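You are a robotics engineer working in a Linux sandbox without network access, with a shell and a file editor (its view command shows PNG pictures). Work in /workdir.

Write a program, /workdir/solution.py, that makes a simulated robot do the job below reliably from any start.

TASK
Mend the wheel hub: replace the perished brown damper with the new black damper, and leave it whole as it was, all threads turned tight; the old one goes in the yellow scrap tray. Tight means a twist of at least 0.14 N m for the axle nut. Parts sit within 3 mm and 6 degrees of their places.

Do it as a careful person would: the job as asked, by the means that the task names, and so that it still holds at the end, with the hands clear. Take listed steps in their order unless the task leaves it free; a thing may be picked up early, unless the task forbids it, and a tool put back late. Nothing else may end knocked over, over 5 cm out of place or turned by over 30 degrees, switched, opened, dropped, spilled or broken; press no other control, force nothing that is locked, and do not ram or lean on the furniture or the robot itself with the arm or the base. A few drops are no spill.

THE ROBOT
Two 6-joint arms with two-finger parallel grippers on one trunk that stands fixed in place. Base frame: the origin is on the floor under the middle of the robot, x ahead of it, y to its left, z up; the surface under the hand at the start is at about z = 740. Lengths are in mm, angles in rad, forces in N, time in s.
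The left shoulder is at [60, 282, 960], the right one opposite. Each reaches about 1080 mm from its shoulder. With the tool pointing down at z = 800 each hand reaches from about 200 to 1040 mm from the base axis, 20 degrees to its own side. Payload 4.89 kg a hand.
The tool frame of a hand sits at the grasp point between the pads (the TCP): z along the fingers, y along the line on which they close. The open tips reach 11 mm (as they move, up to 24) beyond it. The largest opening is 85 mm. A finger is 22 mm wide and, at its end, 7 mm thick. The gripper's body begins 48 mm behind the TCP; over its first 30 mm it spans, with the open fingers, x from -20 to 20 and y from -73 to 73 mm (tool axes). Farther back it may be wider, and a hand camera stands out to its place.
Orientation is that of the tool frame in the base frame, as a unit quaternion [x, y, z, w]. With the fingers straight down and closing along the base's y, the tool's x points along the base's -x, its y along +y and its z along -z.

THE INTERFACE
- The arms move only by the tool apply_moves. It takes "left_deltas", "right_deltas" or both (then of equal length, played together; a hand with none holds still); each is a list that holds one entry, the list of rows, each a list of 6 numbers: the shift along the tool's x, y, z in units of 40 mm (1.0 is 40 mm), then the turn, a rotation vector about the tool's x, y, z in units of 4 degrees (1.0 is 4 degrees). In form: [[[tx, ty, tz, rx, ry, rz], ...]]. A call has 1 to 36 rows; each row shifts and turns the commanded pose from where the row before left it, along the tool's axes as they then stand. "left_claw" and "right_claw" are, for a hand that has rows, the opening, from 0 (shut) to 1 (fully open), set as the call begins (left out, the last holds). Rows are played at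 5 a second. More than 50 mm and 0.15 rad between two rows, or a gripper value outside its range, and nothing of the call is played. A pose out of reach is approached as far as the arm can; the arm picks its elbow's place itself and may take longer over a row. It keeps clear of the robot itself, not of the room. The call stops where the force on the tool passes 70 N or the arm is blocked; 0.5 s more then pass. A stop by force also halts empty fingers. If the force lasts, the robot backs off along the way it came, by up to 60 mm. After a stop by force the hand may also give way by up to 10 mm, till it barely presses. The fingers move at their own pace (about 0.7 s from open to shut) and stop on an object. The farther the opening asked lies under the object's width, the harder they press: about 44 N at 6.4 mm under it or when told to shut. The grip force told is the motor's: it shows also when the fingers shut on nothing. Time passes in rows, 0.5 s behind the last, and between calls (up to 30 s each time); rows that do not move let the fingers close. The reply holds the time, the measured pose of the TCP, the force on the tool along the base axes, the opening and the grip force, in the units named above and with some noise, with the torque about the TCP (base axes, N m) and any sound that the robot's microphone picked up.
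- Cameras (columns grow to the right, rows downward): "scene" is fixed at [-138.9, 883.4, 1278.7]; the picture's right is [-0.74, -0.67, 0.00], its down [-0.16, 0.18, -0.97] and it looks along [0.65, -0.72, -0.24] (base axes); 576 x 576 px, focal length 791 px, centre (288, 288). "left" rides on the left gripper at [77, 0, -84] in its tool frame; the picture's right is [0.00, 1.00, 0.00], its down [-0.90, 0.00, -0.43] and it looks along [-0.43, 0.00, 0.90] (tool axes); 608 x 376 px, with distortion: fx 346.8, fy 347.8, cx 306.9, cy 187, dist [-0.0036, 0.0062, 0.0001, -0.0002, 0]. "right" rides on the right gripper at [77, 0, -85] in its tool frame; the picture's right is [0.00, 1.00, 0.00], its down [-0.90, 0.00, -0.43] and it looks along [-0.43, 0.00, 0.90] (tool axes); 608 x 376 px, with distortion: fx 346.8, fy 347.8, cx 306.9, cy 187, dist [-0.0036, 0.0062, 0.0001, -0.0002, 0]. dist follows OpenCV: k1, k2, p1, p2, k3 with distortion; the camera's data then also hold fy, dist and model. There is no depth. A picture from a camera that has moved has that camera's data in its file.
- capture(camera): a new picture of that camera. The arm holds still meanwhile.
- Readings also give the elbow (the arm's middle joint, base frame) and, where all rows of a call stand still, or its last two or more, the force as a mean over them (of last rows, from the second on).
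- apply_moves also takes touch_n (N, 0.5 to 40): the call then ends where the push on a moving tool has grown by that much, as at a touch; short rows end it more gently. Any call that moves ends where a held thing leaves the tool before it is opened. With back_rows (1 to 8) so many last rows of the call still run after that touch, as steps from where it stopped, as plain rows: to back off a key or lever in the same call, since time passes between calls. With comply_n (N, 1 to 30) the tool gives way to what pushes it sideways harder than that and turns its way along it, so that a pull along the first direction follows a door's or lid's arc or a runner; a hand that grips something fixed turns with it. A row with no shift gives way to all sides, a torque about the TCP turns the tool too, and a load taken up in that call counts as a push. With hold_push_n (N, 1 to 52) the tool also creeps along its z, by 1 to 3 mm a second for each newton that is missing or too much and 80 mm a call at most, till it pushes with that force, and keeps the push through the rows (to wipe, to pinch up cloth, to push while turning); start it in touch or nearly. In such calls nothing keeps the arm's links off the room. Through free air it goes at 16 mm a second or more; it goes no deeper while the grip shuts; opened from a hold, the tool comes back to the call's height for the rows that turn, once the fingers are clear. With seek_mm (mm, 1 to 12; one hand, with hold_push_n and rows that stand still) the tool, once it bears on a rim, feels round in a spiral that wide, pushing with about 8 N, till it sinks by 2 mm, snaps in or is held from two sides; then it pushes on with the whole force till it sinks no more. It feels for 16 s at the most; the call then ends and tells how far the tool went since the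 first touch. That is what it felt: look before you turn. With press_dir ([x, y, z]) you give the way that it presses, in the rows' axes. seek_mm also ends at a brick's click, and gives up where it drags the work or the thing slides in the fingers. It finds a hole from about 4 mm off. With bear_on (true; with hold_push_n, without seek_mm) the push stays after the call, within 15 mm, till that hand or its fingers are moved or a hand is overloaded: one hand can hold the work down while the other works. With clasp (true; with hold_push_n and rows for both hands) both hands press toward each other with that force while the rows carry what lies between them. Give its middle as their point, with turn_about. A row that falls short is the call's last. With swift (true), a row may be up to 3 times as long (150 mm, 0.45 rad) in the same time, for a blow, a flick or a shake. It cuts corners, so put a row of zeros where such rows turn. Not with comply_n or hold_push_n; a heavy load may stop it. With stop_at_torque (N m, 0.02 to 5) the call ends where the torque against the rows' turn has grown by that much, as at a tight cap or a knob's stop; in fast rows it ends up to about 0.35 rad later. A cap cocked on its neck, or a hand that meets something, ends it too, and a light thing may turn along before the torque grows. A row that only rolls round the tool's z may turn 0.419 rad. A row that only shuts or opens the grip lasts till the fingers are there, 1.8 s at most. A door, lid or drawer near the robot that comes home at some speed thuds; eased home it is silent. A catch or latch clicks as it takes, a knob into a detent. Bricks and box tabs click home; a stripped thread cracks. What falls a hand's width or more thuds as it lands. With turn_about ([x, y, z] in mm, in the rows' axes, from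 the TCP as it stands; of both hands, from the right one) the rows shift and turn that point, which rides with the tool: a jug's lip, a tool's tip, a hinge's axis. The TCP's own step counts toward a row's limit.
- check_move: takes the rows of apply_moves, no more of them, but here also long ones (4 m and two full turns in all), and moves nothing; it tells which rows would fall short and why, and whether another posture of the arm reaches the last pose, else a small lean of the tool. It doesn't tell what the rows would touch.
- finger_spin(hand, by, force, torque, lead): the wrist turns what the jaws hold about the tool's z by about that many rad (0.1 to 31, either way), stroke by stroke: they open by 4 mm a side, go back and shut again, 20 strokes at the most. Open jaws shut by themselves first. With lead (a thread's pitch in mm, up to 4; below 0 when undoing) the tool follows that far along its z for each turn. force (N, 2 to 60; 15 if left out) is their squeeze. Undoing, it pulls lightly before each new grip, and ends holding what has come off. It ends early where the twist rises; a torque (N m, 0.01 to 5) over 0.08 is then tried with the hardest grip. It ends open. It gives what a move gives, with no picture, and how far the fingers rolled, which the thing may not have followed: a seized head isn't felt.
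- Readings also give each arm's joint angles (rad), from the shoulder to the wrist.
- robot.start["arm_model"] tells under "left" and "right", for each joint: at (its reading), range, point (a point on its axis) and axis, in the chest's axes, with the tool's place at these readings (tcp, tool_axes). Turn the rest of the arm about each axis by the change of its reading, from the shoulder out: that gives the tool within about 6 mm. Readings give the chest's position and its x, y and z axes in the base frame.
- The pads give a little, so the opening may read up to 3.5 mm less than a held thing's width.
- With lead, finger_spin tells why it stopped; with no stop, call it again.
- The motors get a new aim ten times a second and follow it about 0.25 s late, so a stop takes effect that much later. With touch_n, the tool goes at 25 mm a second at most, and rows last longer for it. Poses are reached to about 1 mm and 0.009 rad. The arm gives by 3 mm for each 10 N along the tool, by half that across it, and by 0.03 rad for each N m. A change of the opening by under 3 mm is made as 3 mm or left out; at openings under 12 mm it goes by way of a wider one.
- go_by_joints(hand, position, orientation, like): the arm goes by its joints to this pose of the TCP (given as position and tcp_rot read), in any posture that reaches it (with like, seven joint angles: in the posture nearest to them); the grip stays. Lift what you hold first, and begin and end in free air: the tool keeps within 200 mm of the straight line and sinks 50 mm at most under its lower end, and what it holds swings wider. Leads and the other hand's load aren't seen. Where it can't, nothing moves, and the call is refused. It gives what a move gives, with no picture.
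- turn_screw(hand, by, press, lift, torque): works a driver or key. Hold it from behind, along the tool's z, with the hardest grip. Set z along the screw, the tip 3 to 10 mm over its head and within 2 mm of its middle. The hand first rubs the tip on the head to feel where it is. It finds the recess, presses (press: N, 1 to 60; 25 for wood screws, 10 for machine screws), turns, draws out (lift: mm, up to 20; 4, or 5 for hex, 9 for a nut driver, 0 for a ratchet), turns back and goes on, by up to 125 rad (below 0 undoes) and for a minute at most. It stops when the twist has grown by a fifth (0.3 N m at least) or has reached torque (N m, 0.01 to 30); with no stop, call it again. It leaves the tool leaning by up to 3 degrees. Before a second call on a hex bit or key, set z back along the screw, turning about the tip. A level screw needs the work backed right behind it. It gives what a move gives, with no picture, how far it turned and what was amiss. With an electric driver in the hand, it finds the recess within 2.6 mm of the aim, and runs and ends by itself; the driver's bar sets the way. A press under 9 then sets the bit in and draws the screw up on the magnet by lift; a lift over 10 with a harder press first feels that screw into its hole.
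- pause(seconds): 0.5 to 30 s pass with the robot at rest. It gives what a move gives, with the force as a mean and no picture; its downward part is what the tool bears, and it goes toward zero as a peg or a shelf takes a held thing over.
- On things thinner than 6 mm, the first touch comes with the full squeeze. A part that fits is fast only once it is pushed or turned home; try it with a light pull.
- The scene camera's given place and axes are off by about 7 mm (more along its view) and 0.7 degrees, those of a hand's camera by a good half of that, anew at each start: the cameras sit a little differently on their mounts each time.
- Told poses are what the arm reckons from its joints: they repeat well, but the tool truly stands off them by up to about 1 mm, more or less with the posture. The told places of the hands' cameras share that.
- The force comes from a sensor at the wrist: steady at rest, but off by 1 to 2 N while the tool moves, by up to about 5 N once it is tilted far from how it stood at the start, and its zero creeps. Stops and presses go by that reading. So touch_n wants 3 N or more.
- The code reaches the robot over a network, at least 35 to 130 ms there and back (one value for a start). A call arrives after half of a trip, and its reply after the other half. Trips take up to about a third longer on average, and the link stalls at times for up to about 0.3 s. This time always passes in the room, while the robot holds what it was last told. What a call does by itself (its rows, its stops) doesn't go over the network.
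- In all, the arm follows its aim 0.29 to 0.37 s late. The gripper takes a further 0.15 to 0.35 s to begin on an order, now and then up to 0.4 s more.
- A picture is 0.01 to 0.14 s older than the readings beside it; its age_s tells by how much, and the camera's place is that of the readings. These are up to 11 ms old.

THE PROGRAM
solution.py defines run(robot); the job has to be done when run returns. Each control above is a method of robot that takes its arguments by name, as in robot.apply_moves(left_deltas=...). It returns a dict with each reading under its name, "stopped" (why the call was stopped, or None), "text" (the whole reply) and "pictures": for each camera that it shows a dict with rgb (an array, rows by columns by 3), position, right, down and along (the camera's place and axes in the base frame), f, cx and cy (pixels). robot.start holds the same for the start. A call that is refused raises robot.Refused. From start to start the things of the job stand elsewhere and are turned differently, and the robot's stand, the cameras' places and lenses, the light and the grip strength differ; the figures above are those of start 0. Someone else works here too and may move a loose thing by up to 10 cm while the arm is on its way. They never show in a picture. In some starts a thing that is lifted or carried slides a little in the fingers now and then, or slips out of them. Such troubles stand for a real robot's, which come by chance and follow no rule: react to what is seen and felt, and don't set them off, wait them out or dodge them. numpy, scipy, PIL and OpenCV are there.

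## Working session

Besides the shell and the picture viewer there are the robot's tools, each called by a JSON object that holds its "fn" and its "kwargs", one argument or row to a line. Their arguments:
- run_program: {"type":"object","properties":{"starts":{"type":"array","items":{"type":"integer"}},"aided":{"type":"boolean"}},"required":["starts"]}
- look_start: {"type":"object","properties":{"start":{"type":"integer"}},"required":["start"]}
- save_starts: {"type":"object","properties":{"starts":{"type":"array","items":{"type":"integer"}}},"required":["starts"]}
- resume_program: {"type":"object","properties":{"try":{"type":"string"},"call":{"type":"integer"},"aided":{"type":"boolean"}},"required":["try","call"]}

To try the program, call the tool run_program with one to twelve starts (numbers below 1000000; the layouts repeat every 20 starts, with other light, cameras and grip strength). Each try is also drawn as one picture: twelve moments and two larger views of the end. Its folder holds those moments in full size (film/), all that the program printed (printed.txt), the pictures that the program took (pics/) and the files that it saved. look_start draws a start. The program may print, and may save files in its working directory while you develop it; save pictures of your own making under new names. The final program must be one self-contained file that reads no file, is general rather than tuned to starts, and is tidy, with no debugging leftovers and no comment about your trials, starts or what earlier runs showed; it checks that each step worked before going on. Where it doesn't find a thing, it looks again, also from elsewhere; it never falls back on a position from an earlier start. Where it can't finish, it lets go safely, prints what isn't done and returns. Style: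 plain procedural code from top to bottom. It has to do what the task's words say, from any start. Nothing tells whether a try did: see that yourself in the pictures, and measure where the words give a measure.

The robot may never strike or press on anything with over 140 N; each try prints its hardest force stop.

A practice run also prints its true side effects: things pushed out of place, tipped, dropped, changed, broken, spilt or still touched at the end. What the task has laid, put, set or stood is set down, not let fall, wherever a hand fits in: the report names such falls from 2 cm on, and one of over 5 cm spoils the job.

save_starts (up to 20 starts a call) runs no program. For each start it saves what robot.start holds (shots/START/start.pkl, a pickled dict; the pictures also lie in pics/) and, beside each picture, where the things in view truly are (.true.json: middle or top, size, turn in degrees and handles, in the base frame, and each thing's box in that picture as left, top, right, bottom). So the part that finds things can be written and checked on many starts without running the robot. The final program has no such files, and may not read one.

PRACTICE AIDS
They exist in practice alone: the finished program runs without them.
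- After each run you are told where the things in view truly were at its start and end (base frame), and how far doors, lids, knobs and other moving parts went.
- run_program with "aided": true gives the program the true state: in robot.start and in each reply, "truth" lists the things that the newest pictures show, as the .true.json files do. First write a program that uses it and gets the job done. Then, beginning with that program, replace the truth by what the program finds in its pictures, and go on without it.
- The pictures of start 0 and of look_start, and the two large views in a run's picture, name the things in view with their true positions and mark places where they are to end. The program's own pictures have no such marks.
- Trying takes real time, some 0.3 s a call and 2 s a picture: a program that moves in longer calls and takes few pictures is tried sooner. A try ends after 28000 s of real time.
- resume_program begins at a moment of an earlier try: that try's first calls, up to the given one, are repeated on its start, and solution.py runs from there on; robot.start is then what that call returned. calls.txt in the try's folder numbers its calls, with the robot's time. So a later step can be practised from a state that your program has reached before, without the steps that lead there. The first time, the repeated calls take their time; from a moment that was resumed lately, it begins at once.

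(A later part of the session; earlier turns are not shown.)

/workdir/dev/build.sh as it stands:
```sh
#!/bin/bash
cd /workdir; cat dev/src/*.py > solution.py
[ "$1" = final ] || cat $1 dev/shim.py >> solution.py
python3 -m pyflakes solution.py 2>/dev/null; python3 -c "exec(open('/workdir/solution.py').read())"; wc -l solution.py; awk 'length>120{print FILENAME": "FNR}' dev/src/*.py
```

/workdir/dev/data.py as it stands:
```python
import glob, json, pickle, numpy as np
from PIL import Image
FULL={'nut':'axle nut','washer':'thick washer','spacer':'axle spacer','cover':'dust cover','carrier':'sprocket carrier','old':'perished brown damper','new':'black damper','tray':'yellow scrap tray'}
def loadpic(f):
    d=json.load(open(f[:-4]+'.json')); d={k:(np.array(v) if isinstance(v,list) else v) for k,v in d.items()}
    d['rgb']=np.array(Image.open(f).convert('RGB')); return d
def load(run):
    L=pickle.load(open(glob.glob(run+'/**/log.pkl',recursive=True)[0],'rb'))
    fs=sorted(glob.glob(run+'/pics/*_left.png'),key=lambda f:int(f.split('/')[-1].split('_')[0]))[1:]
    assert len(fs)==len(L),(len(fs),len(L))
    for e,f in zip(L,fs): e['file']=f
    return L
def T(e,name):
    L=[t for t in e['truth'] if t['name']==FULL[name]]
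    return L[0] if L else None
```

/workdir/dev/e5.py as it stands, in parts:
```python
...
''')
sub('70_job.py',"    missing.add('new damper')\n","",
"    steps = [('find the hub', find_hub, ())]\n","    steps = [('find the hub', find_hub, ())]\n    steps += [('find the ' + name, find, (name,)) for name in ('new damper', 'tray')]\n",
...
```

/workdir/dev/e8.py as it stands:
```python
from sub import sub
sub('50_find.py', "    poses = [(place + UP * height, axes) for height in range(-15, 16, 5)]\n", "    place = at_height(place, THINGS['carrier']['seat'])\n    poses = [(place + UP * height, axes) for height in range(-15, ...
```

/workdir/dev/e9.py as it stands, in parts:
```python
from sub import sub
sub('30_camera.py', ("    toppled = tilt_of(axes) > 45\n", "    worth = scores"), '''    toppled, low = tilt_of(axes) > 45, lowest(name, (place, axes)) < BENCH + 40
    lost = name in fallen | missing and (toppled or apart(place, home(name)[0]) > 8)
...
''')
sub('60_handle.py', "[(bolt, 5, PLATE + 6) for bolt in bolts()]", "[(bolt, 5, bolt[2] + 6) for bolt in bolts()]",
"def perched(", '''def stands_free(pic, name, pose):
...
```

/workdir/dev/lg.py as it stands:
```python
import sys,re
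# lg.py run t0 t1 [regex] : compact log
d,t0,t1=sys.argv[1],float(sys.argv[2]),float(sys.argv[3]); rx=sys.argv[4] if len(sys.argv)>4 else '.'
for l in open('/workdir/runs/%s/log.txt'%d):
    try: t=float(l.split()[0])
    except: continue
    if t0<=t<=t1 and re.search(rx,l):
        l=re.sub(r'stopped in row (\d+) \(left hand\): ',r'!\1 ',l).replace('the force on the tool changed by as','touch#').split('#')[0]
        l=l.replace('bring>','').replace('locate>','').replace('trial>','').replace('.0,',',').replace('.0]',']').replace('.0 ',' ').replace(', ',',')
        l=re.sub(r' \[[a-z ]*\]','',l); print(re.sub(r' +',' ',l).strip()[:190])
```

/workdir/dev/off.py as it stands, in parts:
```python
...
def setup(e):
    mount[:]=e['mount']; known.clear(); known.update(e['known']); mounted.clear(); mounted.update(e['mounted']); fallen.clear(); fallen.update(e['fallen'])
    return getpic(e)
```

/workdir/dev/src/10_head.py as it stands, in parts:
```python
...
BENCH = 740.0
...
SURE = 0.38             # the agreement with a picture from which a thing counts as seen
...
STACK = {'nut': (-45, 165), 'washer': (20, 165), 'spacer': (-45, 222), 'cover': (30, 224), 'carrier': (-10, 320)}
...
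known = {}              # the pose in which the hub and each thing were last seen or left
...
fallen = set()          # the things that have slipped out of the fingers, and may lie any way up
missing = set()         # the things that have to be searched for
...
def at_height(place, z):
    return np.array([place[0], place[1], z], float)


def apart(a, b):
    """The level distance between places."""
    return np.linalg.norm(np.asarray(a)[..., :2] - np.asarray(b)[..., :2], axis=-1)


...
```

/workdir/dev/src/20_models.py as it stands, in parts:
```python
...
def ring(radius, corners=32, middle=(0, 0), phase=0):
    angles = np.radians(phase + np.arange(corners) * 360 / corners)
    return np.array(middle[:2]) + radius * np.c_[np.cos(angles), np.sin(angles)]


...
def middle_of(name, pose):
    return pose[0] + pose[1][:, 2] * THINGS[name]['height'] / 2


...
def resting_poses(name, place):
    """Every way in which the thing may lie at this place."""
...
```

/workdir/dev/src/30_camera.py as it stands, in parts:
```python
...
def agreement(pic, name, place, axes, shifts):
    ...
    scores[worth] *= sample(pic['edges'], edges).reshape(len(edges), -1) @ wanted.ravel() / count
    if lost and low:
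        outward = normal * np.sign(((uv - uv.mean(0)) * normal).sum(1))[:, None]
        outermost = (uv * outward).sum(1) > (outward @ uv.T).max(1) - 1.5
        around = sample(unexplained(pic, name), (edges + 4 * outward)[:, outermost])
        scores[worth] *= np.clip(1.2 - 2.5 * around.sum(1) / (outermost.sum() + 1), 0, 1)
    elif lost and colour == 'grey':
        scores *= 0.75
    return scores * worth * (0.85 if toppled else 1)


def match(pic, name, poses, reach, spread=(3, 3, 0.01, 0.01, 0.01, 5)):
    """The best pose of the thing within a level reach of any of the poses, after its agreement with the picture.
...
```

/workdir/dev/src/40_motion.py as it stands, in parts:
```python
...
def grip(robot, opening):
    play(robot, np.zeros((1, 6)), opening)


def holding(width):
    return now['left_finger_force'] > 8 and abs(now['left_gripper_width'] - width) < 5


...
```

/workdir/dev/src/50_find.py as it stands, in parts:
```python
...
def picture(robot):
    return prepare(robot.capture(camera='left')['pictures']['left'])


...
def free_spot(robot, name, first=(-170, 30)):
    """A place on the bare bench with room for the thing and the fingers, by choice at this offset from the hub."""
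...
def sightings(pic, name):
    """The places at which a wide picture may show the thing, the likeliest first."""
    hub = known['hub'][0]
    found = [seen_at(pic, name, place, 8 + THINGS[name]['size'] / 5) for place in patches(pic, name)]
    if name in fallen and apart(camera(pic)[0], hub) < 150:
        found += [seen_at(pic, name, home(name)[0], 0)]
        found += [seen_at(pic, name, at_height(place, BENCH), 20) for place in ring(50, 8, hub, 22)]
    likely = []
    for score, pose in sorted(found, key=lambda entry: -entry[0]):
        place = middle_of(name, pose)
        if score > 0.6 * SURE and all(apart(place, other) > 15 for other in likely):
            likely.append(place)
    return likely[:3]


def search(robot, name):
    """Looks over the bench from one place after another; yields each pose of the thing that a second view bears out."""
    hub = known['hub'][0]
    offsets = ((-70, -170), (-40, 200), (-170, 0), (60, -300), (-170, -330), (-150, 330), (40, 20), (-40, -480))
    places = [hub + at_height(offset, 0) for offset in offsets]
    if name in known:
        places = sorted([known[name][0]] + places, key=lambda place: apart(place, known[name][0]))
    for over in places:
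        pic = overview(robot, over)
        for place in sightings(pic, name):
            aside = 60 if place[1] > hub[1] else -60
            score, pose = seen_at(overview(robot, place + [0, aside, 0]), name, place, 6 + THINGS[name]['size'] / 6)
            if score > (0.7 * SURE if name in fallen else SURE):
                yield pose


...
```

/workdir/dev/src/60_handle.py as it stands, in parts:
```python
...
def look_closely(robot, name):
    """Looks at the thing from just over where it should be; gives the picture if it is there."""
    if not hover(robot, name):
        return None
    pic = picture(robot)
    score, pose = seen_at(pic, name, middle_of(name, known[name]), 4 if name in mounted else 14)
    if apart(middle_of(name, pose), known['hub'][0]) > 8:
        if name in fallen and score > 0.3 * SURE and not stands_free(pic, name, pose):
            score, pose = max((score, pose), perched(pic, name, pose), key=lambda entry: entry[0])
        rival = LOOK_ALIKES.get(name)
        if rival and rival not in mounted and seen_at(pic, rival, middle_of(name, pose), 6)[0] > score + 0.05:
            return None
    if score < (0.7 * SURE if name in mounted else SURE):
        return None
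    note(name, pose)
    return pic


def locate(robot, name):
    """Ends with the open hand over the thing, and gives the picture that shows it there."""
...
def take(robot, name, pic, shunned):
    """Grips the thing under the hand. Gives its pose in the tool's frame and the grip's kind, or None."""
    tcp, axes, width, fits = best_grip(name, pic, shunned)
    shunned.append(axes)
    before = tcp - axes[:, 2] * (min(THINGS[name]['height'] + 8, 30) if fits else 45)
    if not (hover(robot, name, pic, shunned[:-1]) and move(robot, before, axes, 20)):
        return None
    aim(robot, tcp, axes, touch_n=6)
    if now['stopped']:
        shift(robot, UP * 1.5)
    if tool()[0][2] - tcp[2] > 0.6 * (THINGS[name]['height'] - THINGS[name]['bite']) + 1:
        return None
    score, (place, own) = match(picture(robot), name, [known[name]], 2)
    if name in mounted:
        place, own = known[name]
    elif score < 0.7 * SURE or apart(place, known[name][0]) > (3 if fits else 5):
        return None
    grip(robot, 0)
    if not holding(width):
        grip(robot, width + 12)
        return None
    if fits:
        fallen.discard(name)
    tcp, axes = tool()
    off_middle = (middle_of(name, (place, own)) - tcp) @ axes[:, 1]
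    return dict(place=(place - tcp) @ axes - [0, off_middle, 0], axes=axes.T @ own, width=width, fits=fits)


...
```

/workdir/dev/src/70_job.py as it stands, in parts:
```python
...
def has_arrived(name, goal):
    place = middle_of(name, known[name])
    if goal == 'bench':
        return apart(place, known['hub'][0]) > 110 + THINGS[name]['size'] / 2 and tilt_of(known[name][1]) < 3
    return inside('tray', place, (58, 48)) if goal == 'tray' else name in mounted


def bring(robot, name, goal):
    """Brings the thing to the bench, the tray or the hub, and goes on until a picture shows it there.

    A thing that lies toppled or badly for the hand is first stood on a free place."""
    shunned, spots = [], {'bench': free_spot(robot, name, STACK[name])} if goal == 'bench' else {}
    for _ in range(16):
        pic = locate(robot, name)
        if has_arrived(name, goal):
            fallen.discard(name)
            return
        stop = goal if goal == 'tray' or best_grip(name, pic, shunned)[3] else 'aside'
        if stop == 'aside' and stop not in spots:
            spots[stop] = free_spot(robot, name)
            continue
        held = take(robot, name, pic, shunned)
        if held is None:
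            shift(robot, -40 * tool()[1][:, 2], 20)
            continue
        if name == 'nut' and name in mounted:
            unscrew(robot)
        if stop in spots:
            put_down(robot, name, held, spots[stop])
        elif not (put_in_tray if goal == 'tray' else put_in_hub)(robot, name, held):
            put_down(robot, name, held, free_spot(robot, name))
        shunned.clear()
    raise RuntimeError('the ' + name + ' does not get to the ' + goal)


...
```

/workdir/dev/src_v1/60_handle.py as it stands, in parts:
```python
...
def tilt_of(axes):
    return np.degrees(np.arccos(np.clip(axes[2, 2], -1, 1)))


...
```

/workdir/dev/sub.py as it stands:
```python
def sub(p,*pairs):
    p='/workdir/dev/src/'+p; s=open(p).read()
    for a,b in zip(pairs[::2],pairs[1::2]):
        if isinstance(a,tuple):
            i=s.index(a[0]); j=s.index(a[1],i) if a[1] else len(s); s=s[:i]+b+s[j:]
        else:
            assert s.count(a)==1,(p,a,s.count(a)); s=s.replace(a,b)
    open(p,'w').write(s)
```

```bash
cd /workdir; f(){ echo "== $1"; python3 dev/lg.py $1 $2 $3 'take>aim|take>grip|take>move.*stopped| match|let_go>grip|stopped' | sed 's/ Mz[-0-9.]*//; s/ g[0-9]* / /' | cut -c1-140; }; f 017_start47 570 705;  f 017_start47 1110 1270; f 017_start52 1120 1210
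```

```text
== 017_start47
571.9 match spacer 0.45 [552.1 300.7 750. ] y-67.8 t82.5 T[554,293] z736 y17 t90 (0.2s)
582.1 match spacer 0.45 [556.3 301.2 748.8] y-76.2 t76.3 T[554,293] z736 y17 t90 (0.2s)
595.1 take>aim>move p[564.1 282.8 779.8] y-74 w33.6 F[-2.3,0.7,1.7] T[554,293] z736 y17 t90 stops so far: 1,the hardest at 70 N; !3 touch
598.2 match spacer 0.50 [557.7 284.6 753.5] y105.8 t91.1 T[554,293] z736 y17 t90 (0.2s)
607.5 take>aim>move p[549.2 314.3 782.2] y-76 w33.6 F[1.4,1.4,2.8] T[555,293] z736 y17 t90 stops so far: 1,the hardest at 70 N; !3 touch
619.9 match spacer 0.47 [553.6 300.8 749.4] y-78.9 t77.7 T[555,293] z736 y17 t90 (0.2s)
629.3 take>aim>move p[558.2 292.5 778.1] y104 w33.6 F[-0.3,0.3,1.4] T[555,293] z736 y17 t90 stops so far: 1,the hardest at 70 N; !3 touch
630.2 match spacer 0.28 [552.9 301.2 749.4] y-77.4 t77.7 T[555,293] z736 y17 t90 (0.0s)
631.7 take>grip p[559.5 292.4 785. ] y104 w0 F[-0.2,0.7,13.2] T[558,293] z737 y14 t90 stops so far: 1,the hardest at 70 N
633.7 take>grip p[559.5 292.7 784.4] y104 w34 F[-0.4,0.1,0.4] T[561,294] z740 y14 t90 stops so far: 1,the hardest at 70 N
644.2 match spacer 0.50 [560.3 302.4 749.5] y-67.5 t83.8 T[561,294] z740 y14 t90 (0.2s)
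657.6 take>aim>move p[562. 307.5 771.5] y106 w34 F[2.2,0.7,4.5] T[561,294] z740 y14 t90 stops so far: 1,the hardest at 70 N; !3 touch
658.5 match spacer 0.46 [559.7 302.5 749.5] y-66 t83.8 T[561,294] z740 y14 t90 (0.0s)
660.2 take>grip p[561.9 307.9 772.5] y105 w21.6 F[1.8,1.2,2.7] T[562,294] z740 y11 t90 stops so far: 1,the hardest at 70 N
672.9 put_down>lower>shift p[467.6 164. 763.8] y90 w21.6 F[-2.2,1.4,0.3] T[467,186] z741 y-8 t2 stops so far: 1,the hardest at 70 N; !17 tou
674.2 put_down>let_go>grip p[467.6 164. 763.8] y90 w34.4 F[-2.6,0.9,-0.4] T[467,186] z740 y-11 t0 stops so far: 1,the hardest at 70 N
682.8 match spacer 0.76 [476.2 189.4 738.4] y0.8 t27.3 T[467,186] z740 y-11 t0 (0.2s)
688.5 take>aim>move p[473.9 188.4 764.4] y16 w34.4 F[-0.3,0.1,0.5] T[467,186] z740 y-11 t0 stops so far: 1,the hardest at 70 N
688.5 match spacer 0.55 [478.5 189.6 738.4] y-2.9 t27.3 T[467,186] z740 y-11 t0 (0.0s)
690 take>grip p[473.9 188.3 764.3] y16 w21.6 F[-0.2,0.1,0.5] T[467,187] z740 y-11 t0 stops so far: 1,the hardest at 70 N
701.9 put_down>lower>shift p[467.5 193.7 766.3] y90 w21.6 F[1.2,0.2,2.6] T[468,180] z741 y60 t27 stops so far: 1,the hardest at 70 N; !18 to
703.3 put_down>let_go>grip p[467.5 193.7 766.3] y90 w33.6 F[1.4,0.7,1.4] T[468,174] z740 y60 t0 stops so far: 1,the hardest at 70 N
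== 017_start47
1110.1 match new damper 0.69 [532. -21.4 765.6] y-20.6 t179.5 T[531,-22] z740 y-90 t180 (0.3s)
1123.1 match new damper 0.69 [532.2 -21.6 765.8] y91.4 t179.6 T[531,-22] z740 y-90 t180 (0.3s)
1134.2 take>aim>move p[531.8 -19.7 767.5] y-90 w62.4 F[2,1.2,1.9] T[531,-22] z740 y-90 t180 stops so far: 1,the hardest at 70 N
1134.2 match new damper 0.54 [532. -21.4 766. ] y3.8 t180 T[531,-22] z740 y-90 t180 (0.0s)
1136.6 take>grip p[532.2 -19.6 767.9] y-90 w49.6 F[1.9,1.1,2.4] T[532,-22] z740 y-89 t180 stops so far: 1,the hardest at 70 N
1152.9 put_down>lower>shift p[436.9 236.3 760.3] y90 w49.6 F[2.8,1.5,3.8] T[437,221] z746 y-93 t86 stops so far: 1,the hardest at 70 N; !16 
1154.3 put_down>let_go>grip p[436.9 236.3 760.3] y90 w62.4 F[2.5,1.7,3.5] T[438,222] z740 y-63 t90 stops so far: 1,the hardest at 70 N
1160.7 match new damper 0.50 [437.8 209.9 750.1] y88.2 t90.9 T[438,222] z740 y-88 t90 (0.3s)
1175.1 take>aim>move p[439. 225.9 764.2] y-92 w62.4 F[2,1.2,2.4] T[438,222] z740 y-88 t90 stops so far: 1,the hardest at 70 N
1176.1 take>aim>move p[437.9 224.7 764.3] y-92 w62.4 F[1.9,1.3,2.2] T[438,222] z740 y-88 t90 stops so far: 1,the hardest at 70 N
1177 take>aim>move p[438.5 225.7 764.4] y-92 w62.4 F[1.7,1.1,2] T[438,222] z740 y-88 t90 stops so far: 1,the hardest at 70 N
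1177 match new damper 0.29 [437.8 207.5 751.8] y88.4 t90 T[438,222] z740 y-88 t90 (0.0s)
1179.2 take>grip p[438.6 225.7 764.3] y-92 w48.1 F[1.8,1.2,1.8] T[439,221] z740 y-5 t90 stops so far: 1,the hardest at 70 N
1196.2 put_down>lower>shift p[438.4 233.7 761.2] y90 w48.1 F[2.9,2,4.3] T[439,222] z744 y-90 t180 stops so far: 1,the hardest at 70 N; !17 t
1197.6 put_down>let_go>grip p[438.4 233.7 761.2] y90 w62.8 F[2.8,2.1,3.5] T[439,218] z740 y-89 t180 stops so far: 1,the hardest at 70 N
1203.8 match new damper 0.69 [439.5 219.4 765. ] y19.4 t179.7 T[439,218] z740 y-89 t180 (0.2s)
1218 take>aim>move p[439.5 220.4 767.1] y-90 w62.8 F[2.3,1.3,2.5] T[439,218] z740 y-89 t180 stops so far: 1,the hardest at 70 N
1218 match new damper 0.55 [439.6 219.1 766. ] y-56.4 t180 T[439,218] z740 y-89 t180 (0.0s)
1220.2 take>grip p[439.8 220.8 767.6] y-89 w49.6 F[1.9,1.8,5.6] T[440,219] z740 y-89 t180 stops so far: 1,the hardest at 70 N
1236.8 put_down>lower>shift p[437.8 235.9 760.5] y90 w49.6 F[3,2,4] T[438,221] z746 y-99 t86 stops so far: 1,the hardest at 70 N; !16 touch
1238.1 put_down>let_go>grip p[437.8 235.9 760.5] y90 w62.4 F[2.9,2.4,3.8] T[438,222] z740 y-26 t90 stops so far: 1,the hardest at 70 N
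1244.5 match new damper 0.50 [439.4 236. 749.5] y-92.3 t89.3 T[438,222] z740 y-76 t90 (0.3s)
1254.4 take>aim>move p[439.2 218.6 763.9] y87 w62.4 F[-1.6,1,-0.1] T[438,222] z740 y-76 t90 stops so far: 1,the hardest at 70 N
1254.4 match new damper 0.57 [439. 234.7 751.8] y-92.3 t90 T[438,222] z740 y-76 t90 (0.0s)
1256.8 take>grip p[439. 218.2 764.1] y87 w48.3 F[-1.5,1.3,0.1] T[439,222] z740 y0 t90 stops so far: 1,the hardest at 70 N
1268.9 put_down>lower>shift p[438.9 233.8 761.4] y90 w48.3 F[2.6,2.1,3.9] T[439,222] z744 y-90 t0 stops so far: 1,the hardest at 70 N; !16 t
== 017_start52
1124.9 match new damper 0.58 [427.8 132.7 767.6] y-129.7 t177.1 T[429,132] z740 y43 t180 (0.3s)
1134 match new damper 0.60 [422.2 141. 776.2] y43.3 t162 T[429,132] z740 y43 t180 (0.2s)
1142.9 take>aim>move p[440.2 121.1 792.1] y-48 w35.3 F[-0.7,-0.8,3.2] T[429,132] z740 y43 t180 !3 touch
1145.6 match new damper 0.62 [429.6 134. 766.2] y-94.3 t176.7 T[429,132] z740 y43 t180 (0.3s)
1154 take>aim>move p[385.6 181.3 960.2] y-48 w35.3 F[0.5,-0.7,0.3] T[429,132] z740 y43 t180 left hand out of reach,approached as far as the 
1154.8 take>aim>move p[385.6 181.3 960.2] y-48 w35.3 F[0.1,-0.6,0.5] T[429,132] z740 y43 t180 left hand out of reach,approached as far as th
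1155.7 take>aim>move p[385.6 181.3 960.2] y-48 w35.3 F[0.3,-0.5,0.6] T[429,132] z740 y43 t180 left hand out of reach,approached as far as th
1162 match new damper 0.58 [426.6 131.7 770.5] y-152.7 t173.8 T[429,132] z740 y43 t180 (0.2s)
1172.6 take>aim>move p[429.1 133.7 772.6] y-47 w35.3 F[0.5,0.6,0.4] T[429,132] z740 y43 t180
1172.6 match new damper 0.54 [429.3 133.7 766. ] y-9.8 t180 T[429,132] z740 y43 t180 (0.0s)
1173.9 take>grip p[429.1 133.6 772.7] y-47 w23.2 F[0,-0.2,1.2] T[430,133] z740 y43 t180
1187.6 put_down>lower>shift p[366.2 299.3 779.2] y90 w23.2 F[0.1,-1.2,2.2] T[366,283] z739 y-179 t120 !17 touch
1188.8 put_down>let_go>grip p[366.1 299.2 779.2] y90 w35.6 F[-0.5,-1.2,1.3] T[370,283] z736 y-179 t120
1197.3 match new damper 0.18 [374.2 271.7 766.5] y45.3 t177.7 T[373,259] z740 y-148 t180 (0.3s)
```

```bash
cd /workdir; grep -n -m1 'stops so far' runs/017_start47/log.txt | cut -c1-400; t=$(grep -m1 'stops so far' runs/017_start47/log.txt | awk '{print $1}'); python3 dev/lg.py 017_start47 $(python3 -c "print($t-12, $t+1)") | cut -c1-170; python3 dev/t_s2.py 017 2 | cut -c1-80
```

```text
369: 441.6 trial>take>grip [washer] p[653.2  -8.1 767.7] y-60 w0.0 g24 F[-0.1, 0.7, 1.2] Mz0.00 T[659.0, -6.0] z740.0 y-124 t0 stops so far: 1, the hardest at 70 N; stopped in row 1 (left hand): the force on the tool passed its limit at 70 N (the readings are from after the stop); the commanded pose is now the measured one
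430.9 search>overview>move p[ 669.8 -58. 1059.1] y0 w85.3 g0 F[-0.1,0.7,-0.6] Mz0.04 T[653,-9] z740 y-121 t0
430.9 PIC 84 search>overview washer
430.9 seen_at washer 0.78 [653.4 -9.4 740. ] y0 t0 T[653,-9] z740 y-121 t0 (0.0s)
434.3 look_closely>hover>travel>move p[652.9 -9.4 960.2] y-75 w42.4 g0 F[-0.4,0.5,0.5] Mz0.01 T[653,-9] z740 y-121 t0
435.6 look_closely>hover>travel>move p[653.8 -8.5 833.9] y-75 w42.4 g0 F[0.1,0.5,0.9] Mz0.02 T[653,-9] z740 y-121 t0
435.6 PIC 85 look_closely washer
435.6 seen_at washer 0.83 [653.4 -8.6 740. ] y0 t0 T[653,-9] z740 y-121 t0 (0.0s)
435.6 match washer 0.83 [653.7 -9.6 737.8] y0.1 t1.8 T[653,-9] z740 y-121 t0 (0.2s)
437.1 look_closely>hover>travel>move p[653.4 -8.9 833.5] y-60 w42.4 g0 F[0,0.5,0.6] Mz0.02 T[653,-9] z740 y-121 t0
437.1 PIC 86 look_closely washer
437.1 seen_at washer 0.84 [653.8 -8.5 740. ] y0 t0 T[653,-9] z740 y-121 t0 (0.0s)
438.8 take>move p[653.8 -9. 775.8] y-60 w42.4 g0 F[0,0.4,0.6] Mz0.01 T[653,-9] z740 y-121 t0
440 take>aim>move p[653.9 -8.5 764.8] y-60 w42.4 g0 F[-0.5,0.7,0.8] Mz0.02 T[653,-9] z740 y-121 t0
440 PIC 87 take washer
440 match washer 0.82 [653.7 -8.4 740. ] y0 t0 T[653,-9] z740 y-121 t0 (0.0s)
441.6 take>grip p[653.2 -8.1 767.7] y-60 w0 g24 F[-0.1,0.7,1.2] Mz0.00 T[659,-6] z740 y-124 t0 stops so far: 1,the hardest at 70 N; !1 the force on the tool passed its li
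44#27 nut t90 T0.31 t90 F0.36 [-35, 67, 110, 90]
44#30 nut t90 T0.26 t90 F0.40 [-64, 41, 110, 90]
44#34 nut t90 T0.28 t90 F0.00 
44#36 nut t90 T0.00 t0 F0.30 [32, 64, 110, 90]
44#38 nut t90 T0.00 t0 F0.37 [-39, -64, 110, 90]
44#40 nut t90 T0.25 t90 F0.00 
44#42 nut t90 T0.28 t90 F0.00 
44#48 nut t90 T0.00 t0 F0.00 
44#56 nut t90 T0.31 t90 F0.28 [-4, 53, 105, 0]
44#60 nut t90 T0.34 t90 F0.00 
44#63 nut t90 T0.00 t0 F0.30 [32, 64, 110, 90]
44#65 nut t90 T0.00 t0 F0.00 
44#67 nut t90 T0.26 t90 F0.00 
44#100 spa t90 T0.39 t0 F0.00 
44#102 spa t90 T0.38 t0 F0.00 
44#111 spa t90 T0.39 t90 F0.24 [-25, 112, 11, 90]
44#114 spa t90 T0.40 t90 F0.30 [-25, 108, 9, 0]
44#132 cov t90 T0.50 t90 F0.00 
44#200 new t180 T0.00 t0 F0.00 
47#16 nut t90 T0.30 t90 F0.00 
47#18 nut t90 T0.28 t90 F0.00 
47#21 nut t90 T0.30 t90 F0.00 
47#24 nut t90 T0.00 t0 F0.25 [2, 50, 105, 0]
47#26 nut t90 T0.35 t90 F0.37 [-38, -65, 110, 90]
47#28 nut t90 T0.39 t90 F0.31 [106, 297, 10, 90]
47#33 nut t90 T0.27 t90 F0.30 [106, 298, 10, 89]
47#37 nut t90 T0.33 t90 F0.00 
47#49 nut t90 T0.36 t90 F0.34 [-38, 66, 110, 90]
47#51 nut t90 T0.36 t90 F0.38 [-62, 36, 110, 90]
47#53 nut t90 T0.29 t90 F0.36 [106, 299, 10, 89]
47#56 nut t90 T0.27 t90 F0.23 [107, 300, 10, 90]
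47#60 nut t90 T0.32 t90 F0.36 [-38, -64, 110, 90]
47#62 nut t90 T0.35 t90 F0.36 [-37, 64, 110, 90]
47#105 spa t90 T0.47 t0 F0.00 
47#108 spa t90 T0.44 t0 F0.24 [107, 295, 11, 89]
47#126 cov t90 T0.50 t90 F0.00 
47#149 old t90 T0.45 t90 F0.33 [-137, -486, 19, 89]
47#150 old t90 T0.46 t90 F0.27 [-137, -487, 13, 0]
52#61 spa t90 T0.38 t0 F0.00 
52#63 spa t90 T0.41 t0 F0.00 
52#130 old - T0.00 t0 F0.37 [68, -57, 27, 90]
52#149 old - T0.00 t0 F0.37 [-159, -881, 19, 89]
52#154 old - T0.00 t0 F0.37 [-103, 259, 12, 90]
120 time 2.0 9.392896890640259
```

```bash
cd /workdir/dev; cat > e10.py <<'E'
from sub import sub
sub('50_find.py', "at_height(place, BENCH), 20) for place in ring(50, 8, hub, 22)]", "at_height(place, BENCH), 17) for place in ring(44, 8, hub, 22)]",
"if score > (0.7 * SURE if name in fallen else SURE):", "if score > (0.6 * SURE if name in fallen else SURE):")
sub('60_handle.py', "if score < (0.7 * SURE if name in mounted else SURE):", "if score < (0.75 * SURE if name in mounted | fallen else SURE):",
("    score, (place, own) = match(picture(robot), name, [known[name]], 2)", "    grip(robot, 0)\n    if not holding(width)"),
'''    place, own = known[name]
    if fits and name not in mounted:
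        score, (place, own) = match(picture(robot), name, [known[name]], 2)
        if score < 0.7 * SURE or apart(place, known[name][0]) > 3:
            return None
''')
sub('70_job.py', ("    A thing that lies toppled", "            fallen.discard(name)"), '''    A thing that lies toppled or badly for the hand is first stood on a free place. One that has dropped into the
    tray is taken up again and set down."""
    shunned, spots = [], {'bench': free_spot(robot, name, STACK[name])} if goal == 'bench' else {}
    dropped = False
    for _ in range(16):
        pic = locate(robot, name)
        if has_arrived(name, goal) and not (dropped and len(shunned) < 4):
''', "        shunned.clear()\n", "        dropped = goal == 'tray' and name in missing\n        shunned.clear()\n")
E
python3 e10.py; cat > t_cov.py <<'E'
exec(open('/workdir/dev/off.py').read())
from multiprocessing import Pool
def job(d):
    out=[]
    for i,e in enumerate(load(d)):
        n=e['name']
        if n!='cover' or 'look_closely' not in e['tag'] or n in e['mounted']: continue
        pic=setup(e); missing.clear(); fallen.add(n); t=T(e,n)
        if t is None or 20<t['tilt']<160 or apart(middle_of(n,known[n]),t['centre'])>12: continue
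        P=resting_poses(n,np.array(t['centre'])); a=match(pic,n,[p for p in P if tilt_of(p[1])<5],14)[0]; b=match(pic,n,[p for p in P if tilt_of(p[1])>175],14)[0] if len(P)>1 else 0
        out.append('t%d %.2f/%.2f'%(t['tilt'],a,b))
    return out
if __name__=='__main__':
    cv2.setNumThreads(1)
    for o in Pool(2).map(job,sorted(glob.glob('/workdir/runs/%s_*'%sys.argv[1]))): print(' | '.join(o[:22]))
E
python3 t_cov.py '01[347]'
```

```text
t0 0.00/0.00 | t0 0.00/0.00
t0 0.00/0.00 | t0 0.00/0.00 | t0 0.73/0.65
t0 0.00/0.00 | t0 0.00/0.00
t0 0.00/0.00 | t0 0.00/0.00
t0 0.00/0.00 | t0 0.00/0.00
t0 0.00/0.00 | t0 0.00/0.00
t0 0.00/0.00 | t0 0.00/0.00

t0 0.00/0.00 | t0 0.00/0.00
t0 0.00/0.00 | t0 0.00/0.00
t0 0.00/0.00 | t0 0.00/0.00
t0 0.00/0.00 | t0 0.00/0.00
t0 0.00/0.00 | t0 0.00/0.00 | t10 0.58/0.46 | t10 0.59/0.45 | t0 0.75/0.59 | t0 0.75/0.59
t0 0.00/0.00 | t0 0.00/0.00 | t180 0.46/0.64 | t180 0.46/0.67 | t0 0.70/0.65 | t0 0.70/0.65 | t0 0.68/0.57 | t0 0.65/0.57 | t0 0.69/0.58 | t0 0.67/0.58 | t0 0.67/0.56 | t0 0.72/0.65
t0 0.00/0.00 | t0 0.00/0.00 | t0 0.66/0.65 | t0 0.65/0.65 | t13 0.49/0.57 | t13 0.34/0.35 | t0 0.73/0.66
t0 0.00/0.00 | t0 0.00/0.00 | t180 0.37/0.61 | t180 0.37/0.60 | t180 0.37/0.57 | t180 0.36/0.60 | t180 0.39/0.61 | t180 0.35/0.59 | t180 0.47/0.64 | t180 0.46/0.65 | t180 0.44/0.64 | t180 0.44/0.64 | t180 0.45/0.63 | t180 0.44/0.63 | t180 0.46/0.66 | t0 0.71/0.65 | t0 0.71/0.65

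t0 0.00/0.00 | t0 0.00/0.00 | t0 0.72/0.65 | t0 0.00/0.00 | t173 0.43/0.62 | t173 0.42/0.62 | t173 0.43/0.61 | t173 0.42/0.63 | t173 0.42/0.61 | t173 0.43/0.63 | t0 0.71/0.64
t0 0.00/0.00 | t0 0.00/0.00 | t0 0.71/0.67 | t0 0.00/0.00 | t0 0.71/0.66
t0 0.00/0.00 | t0 0.00/0.00 | t7 0.61/0.61 | t7 0.71/0.55 | t7 0.00/0.00 | t169 0.43/0.65 | t169 0.43/0.64 | t169 0.44/0.59 | t0 0.71/0.63
```

```bash
cd /workdir/dev; cat > t_dam.py <<'E'
exec(open('/workdir/dev/off.py').read())
from multiprocessing import Pool
def job(d):
    out=[]
    for i,e in enumerate(load(d)):
        n=e['name']
        if 'damper' not in n or 'look_closely' not in e['tag'] or n not in e['fallen']: continue
        pic=setup(e); missing.clear()
        t=[t for t in e['truth'] if t['name']==FULL[n] and apart(middle_of(n,known[n]),t['centre'])<12]
        if not t: continue
        t=t[0]; P=resting_poses(n,np.array(t['centre']))
        if len(P)!=216: continue
        out.append('%s t%d '%(n[0],t['tilt'])+' '.join('%d'%(100*match(pic,n,P[36*k:36*k+36],10)[0]) for k in range(6)))
    return out
if __name__=='__main__':
    cv2.setNumThreads(1)
    for o in Pool(2).map(job,sorted(glob.glob('/workdir/runs/%s_*'%sys.argv[1]))): print(' | '.join(o[:22]))
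E
python3 t_dam.py '01[47]'
```

```text
o t175 25 13 40 24 36 12 | n t71 0 0 0 0 0 0
o t0 60 25 50 21 14 11 | n t180 35 15 56 17 7 10 | n t90 10 11 12 54 13 11 | n t0 72 16 51 22 5 28 | n t0 59 26 46 23 14 12
o t0 57 28 40 25 14 20
o t90 20 39 27 12 13 8 | o t90 25 49 31 24 22 11 | n t0 66 38 56 32 35 35 | n t0 73 24 53 21 14 17 | n t0 72 17 51 27 23 27

o t71 14 8 11 31 15 8 | o t90 13 11 16 59 14 12
o t90 17 35 8 59 35 43 | o t90 13 10 14 55 13 10 | n t90 12 13 18 51 20 21 | n t90 11 13 18 51 19 20 | n t0 73 25 53 22 14 14 | n t180 40 21 69 22 14 20 | n t180 40 20 68 21 15 20 | n t90 26 49 33 24 19 15 | n t180 40 20 68 15 17 17 | n t90 32 49 32 25 18 17 | n t0 73 24 54 23 15 14
n t180 36 11 60 18 33 39 | n t180 54 36 55 33 32 31 | n t180 61 31 63 28 32 30 | n t180 35 10 59 17 36 39 | n t180 38 22 67 21 20 27 | n t90 16 10 21 58 11 10 | n t0 73 23 54 21 14 13
```

```bash
cd /workdir/dev; cat > e11.py <<'E'
from sub import sub
sub('30_camera.py', "    return scores * worth * (0.85 if toppled else 1)", "    if toppled:\n        scores *= 0.73 if name == 'cover' else 0.85\n    return scores * worth")
E
python3 e11.py; ./build.sh
```

```text
1280 solution.py
dev/src/50_find.py: 30
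```

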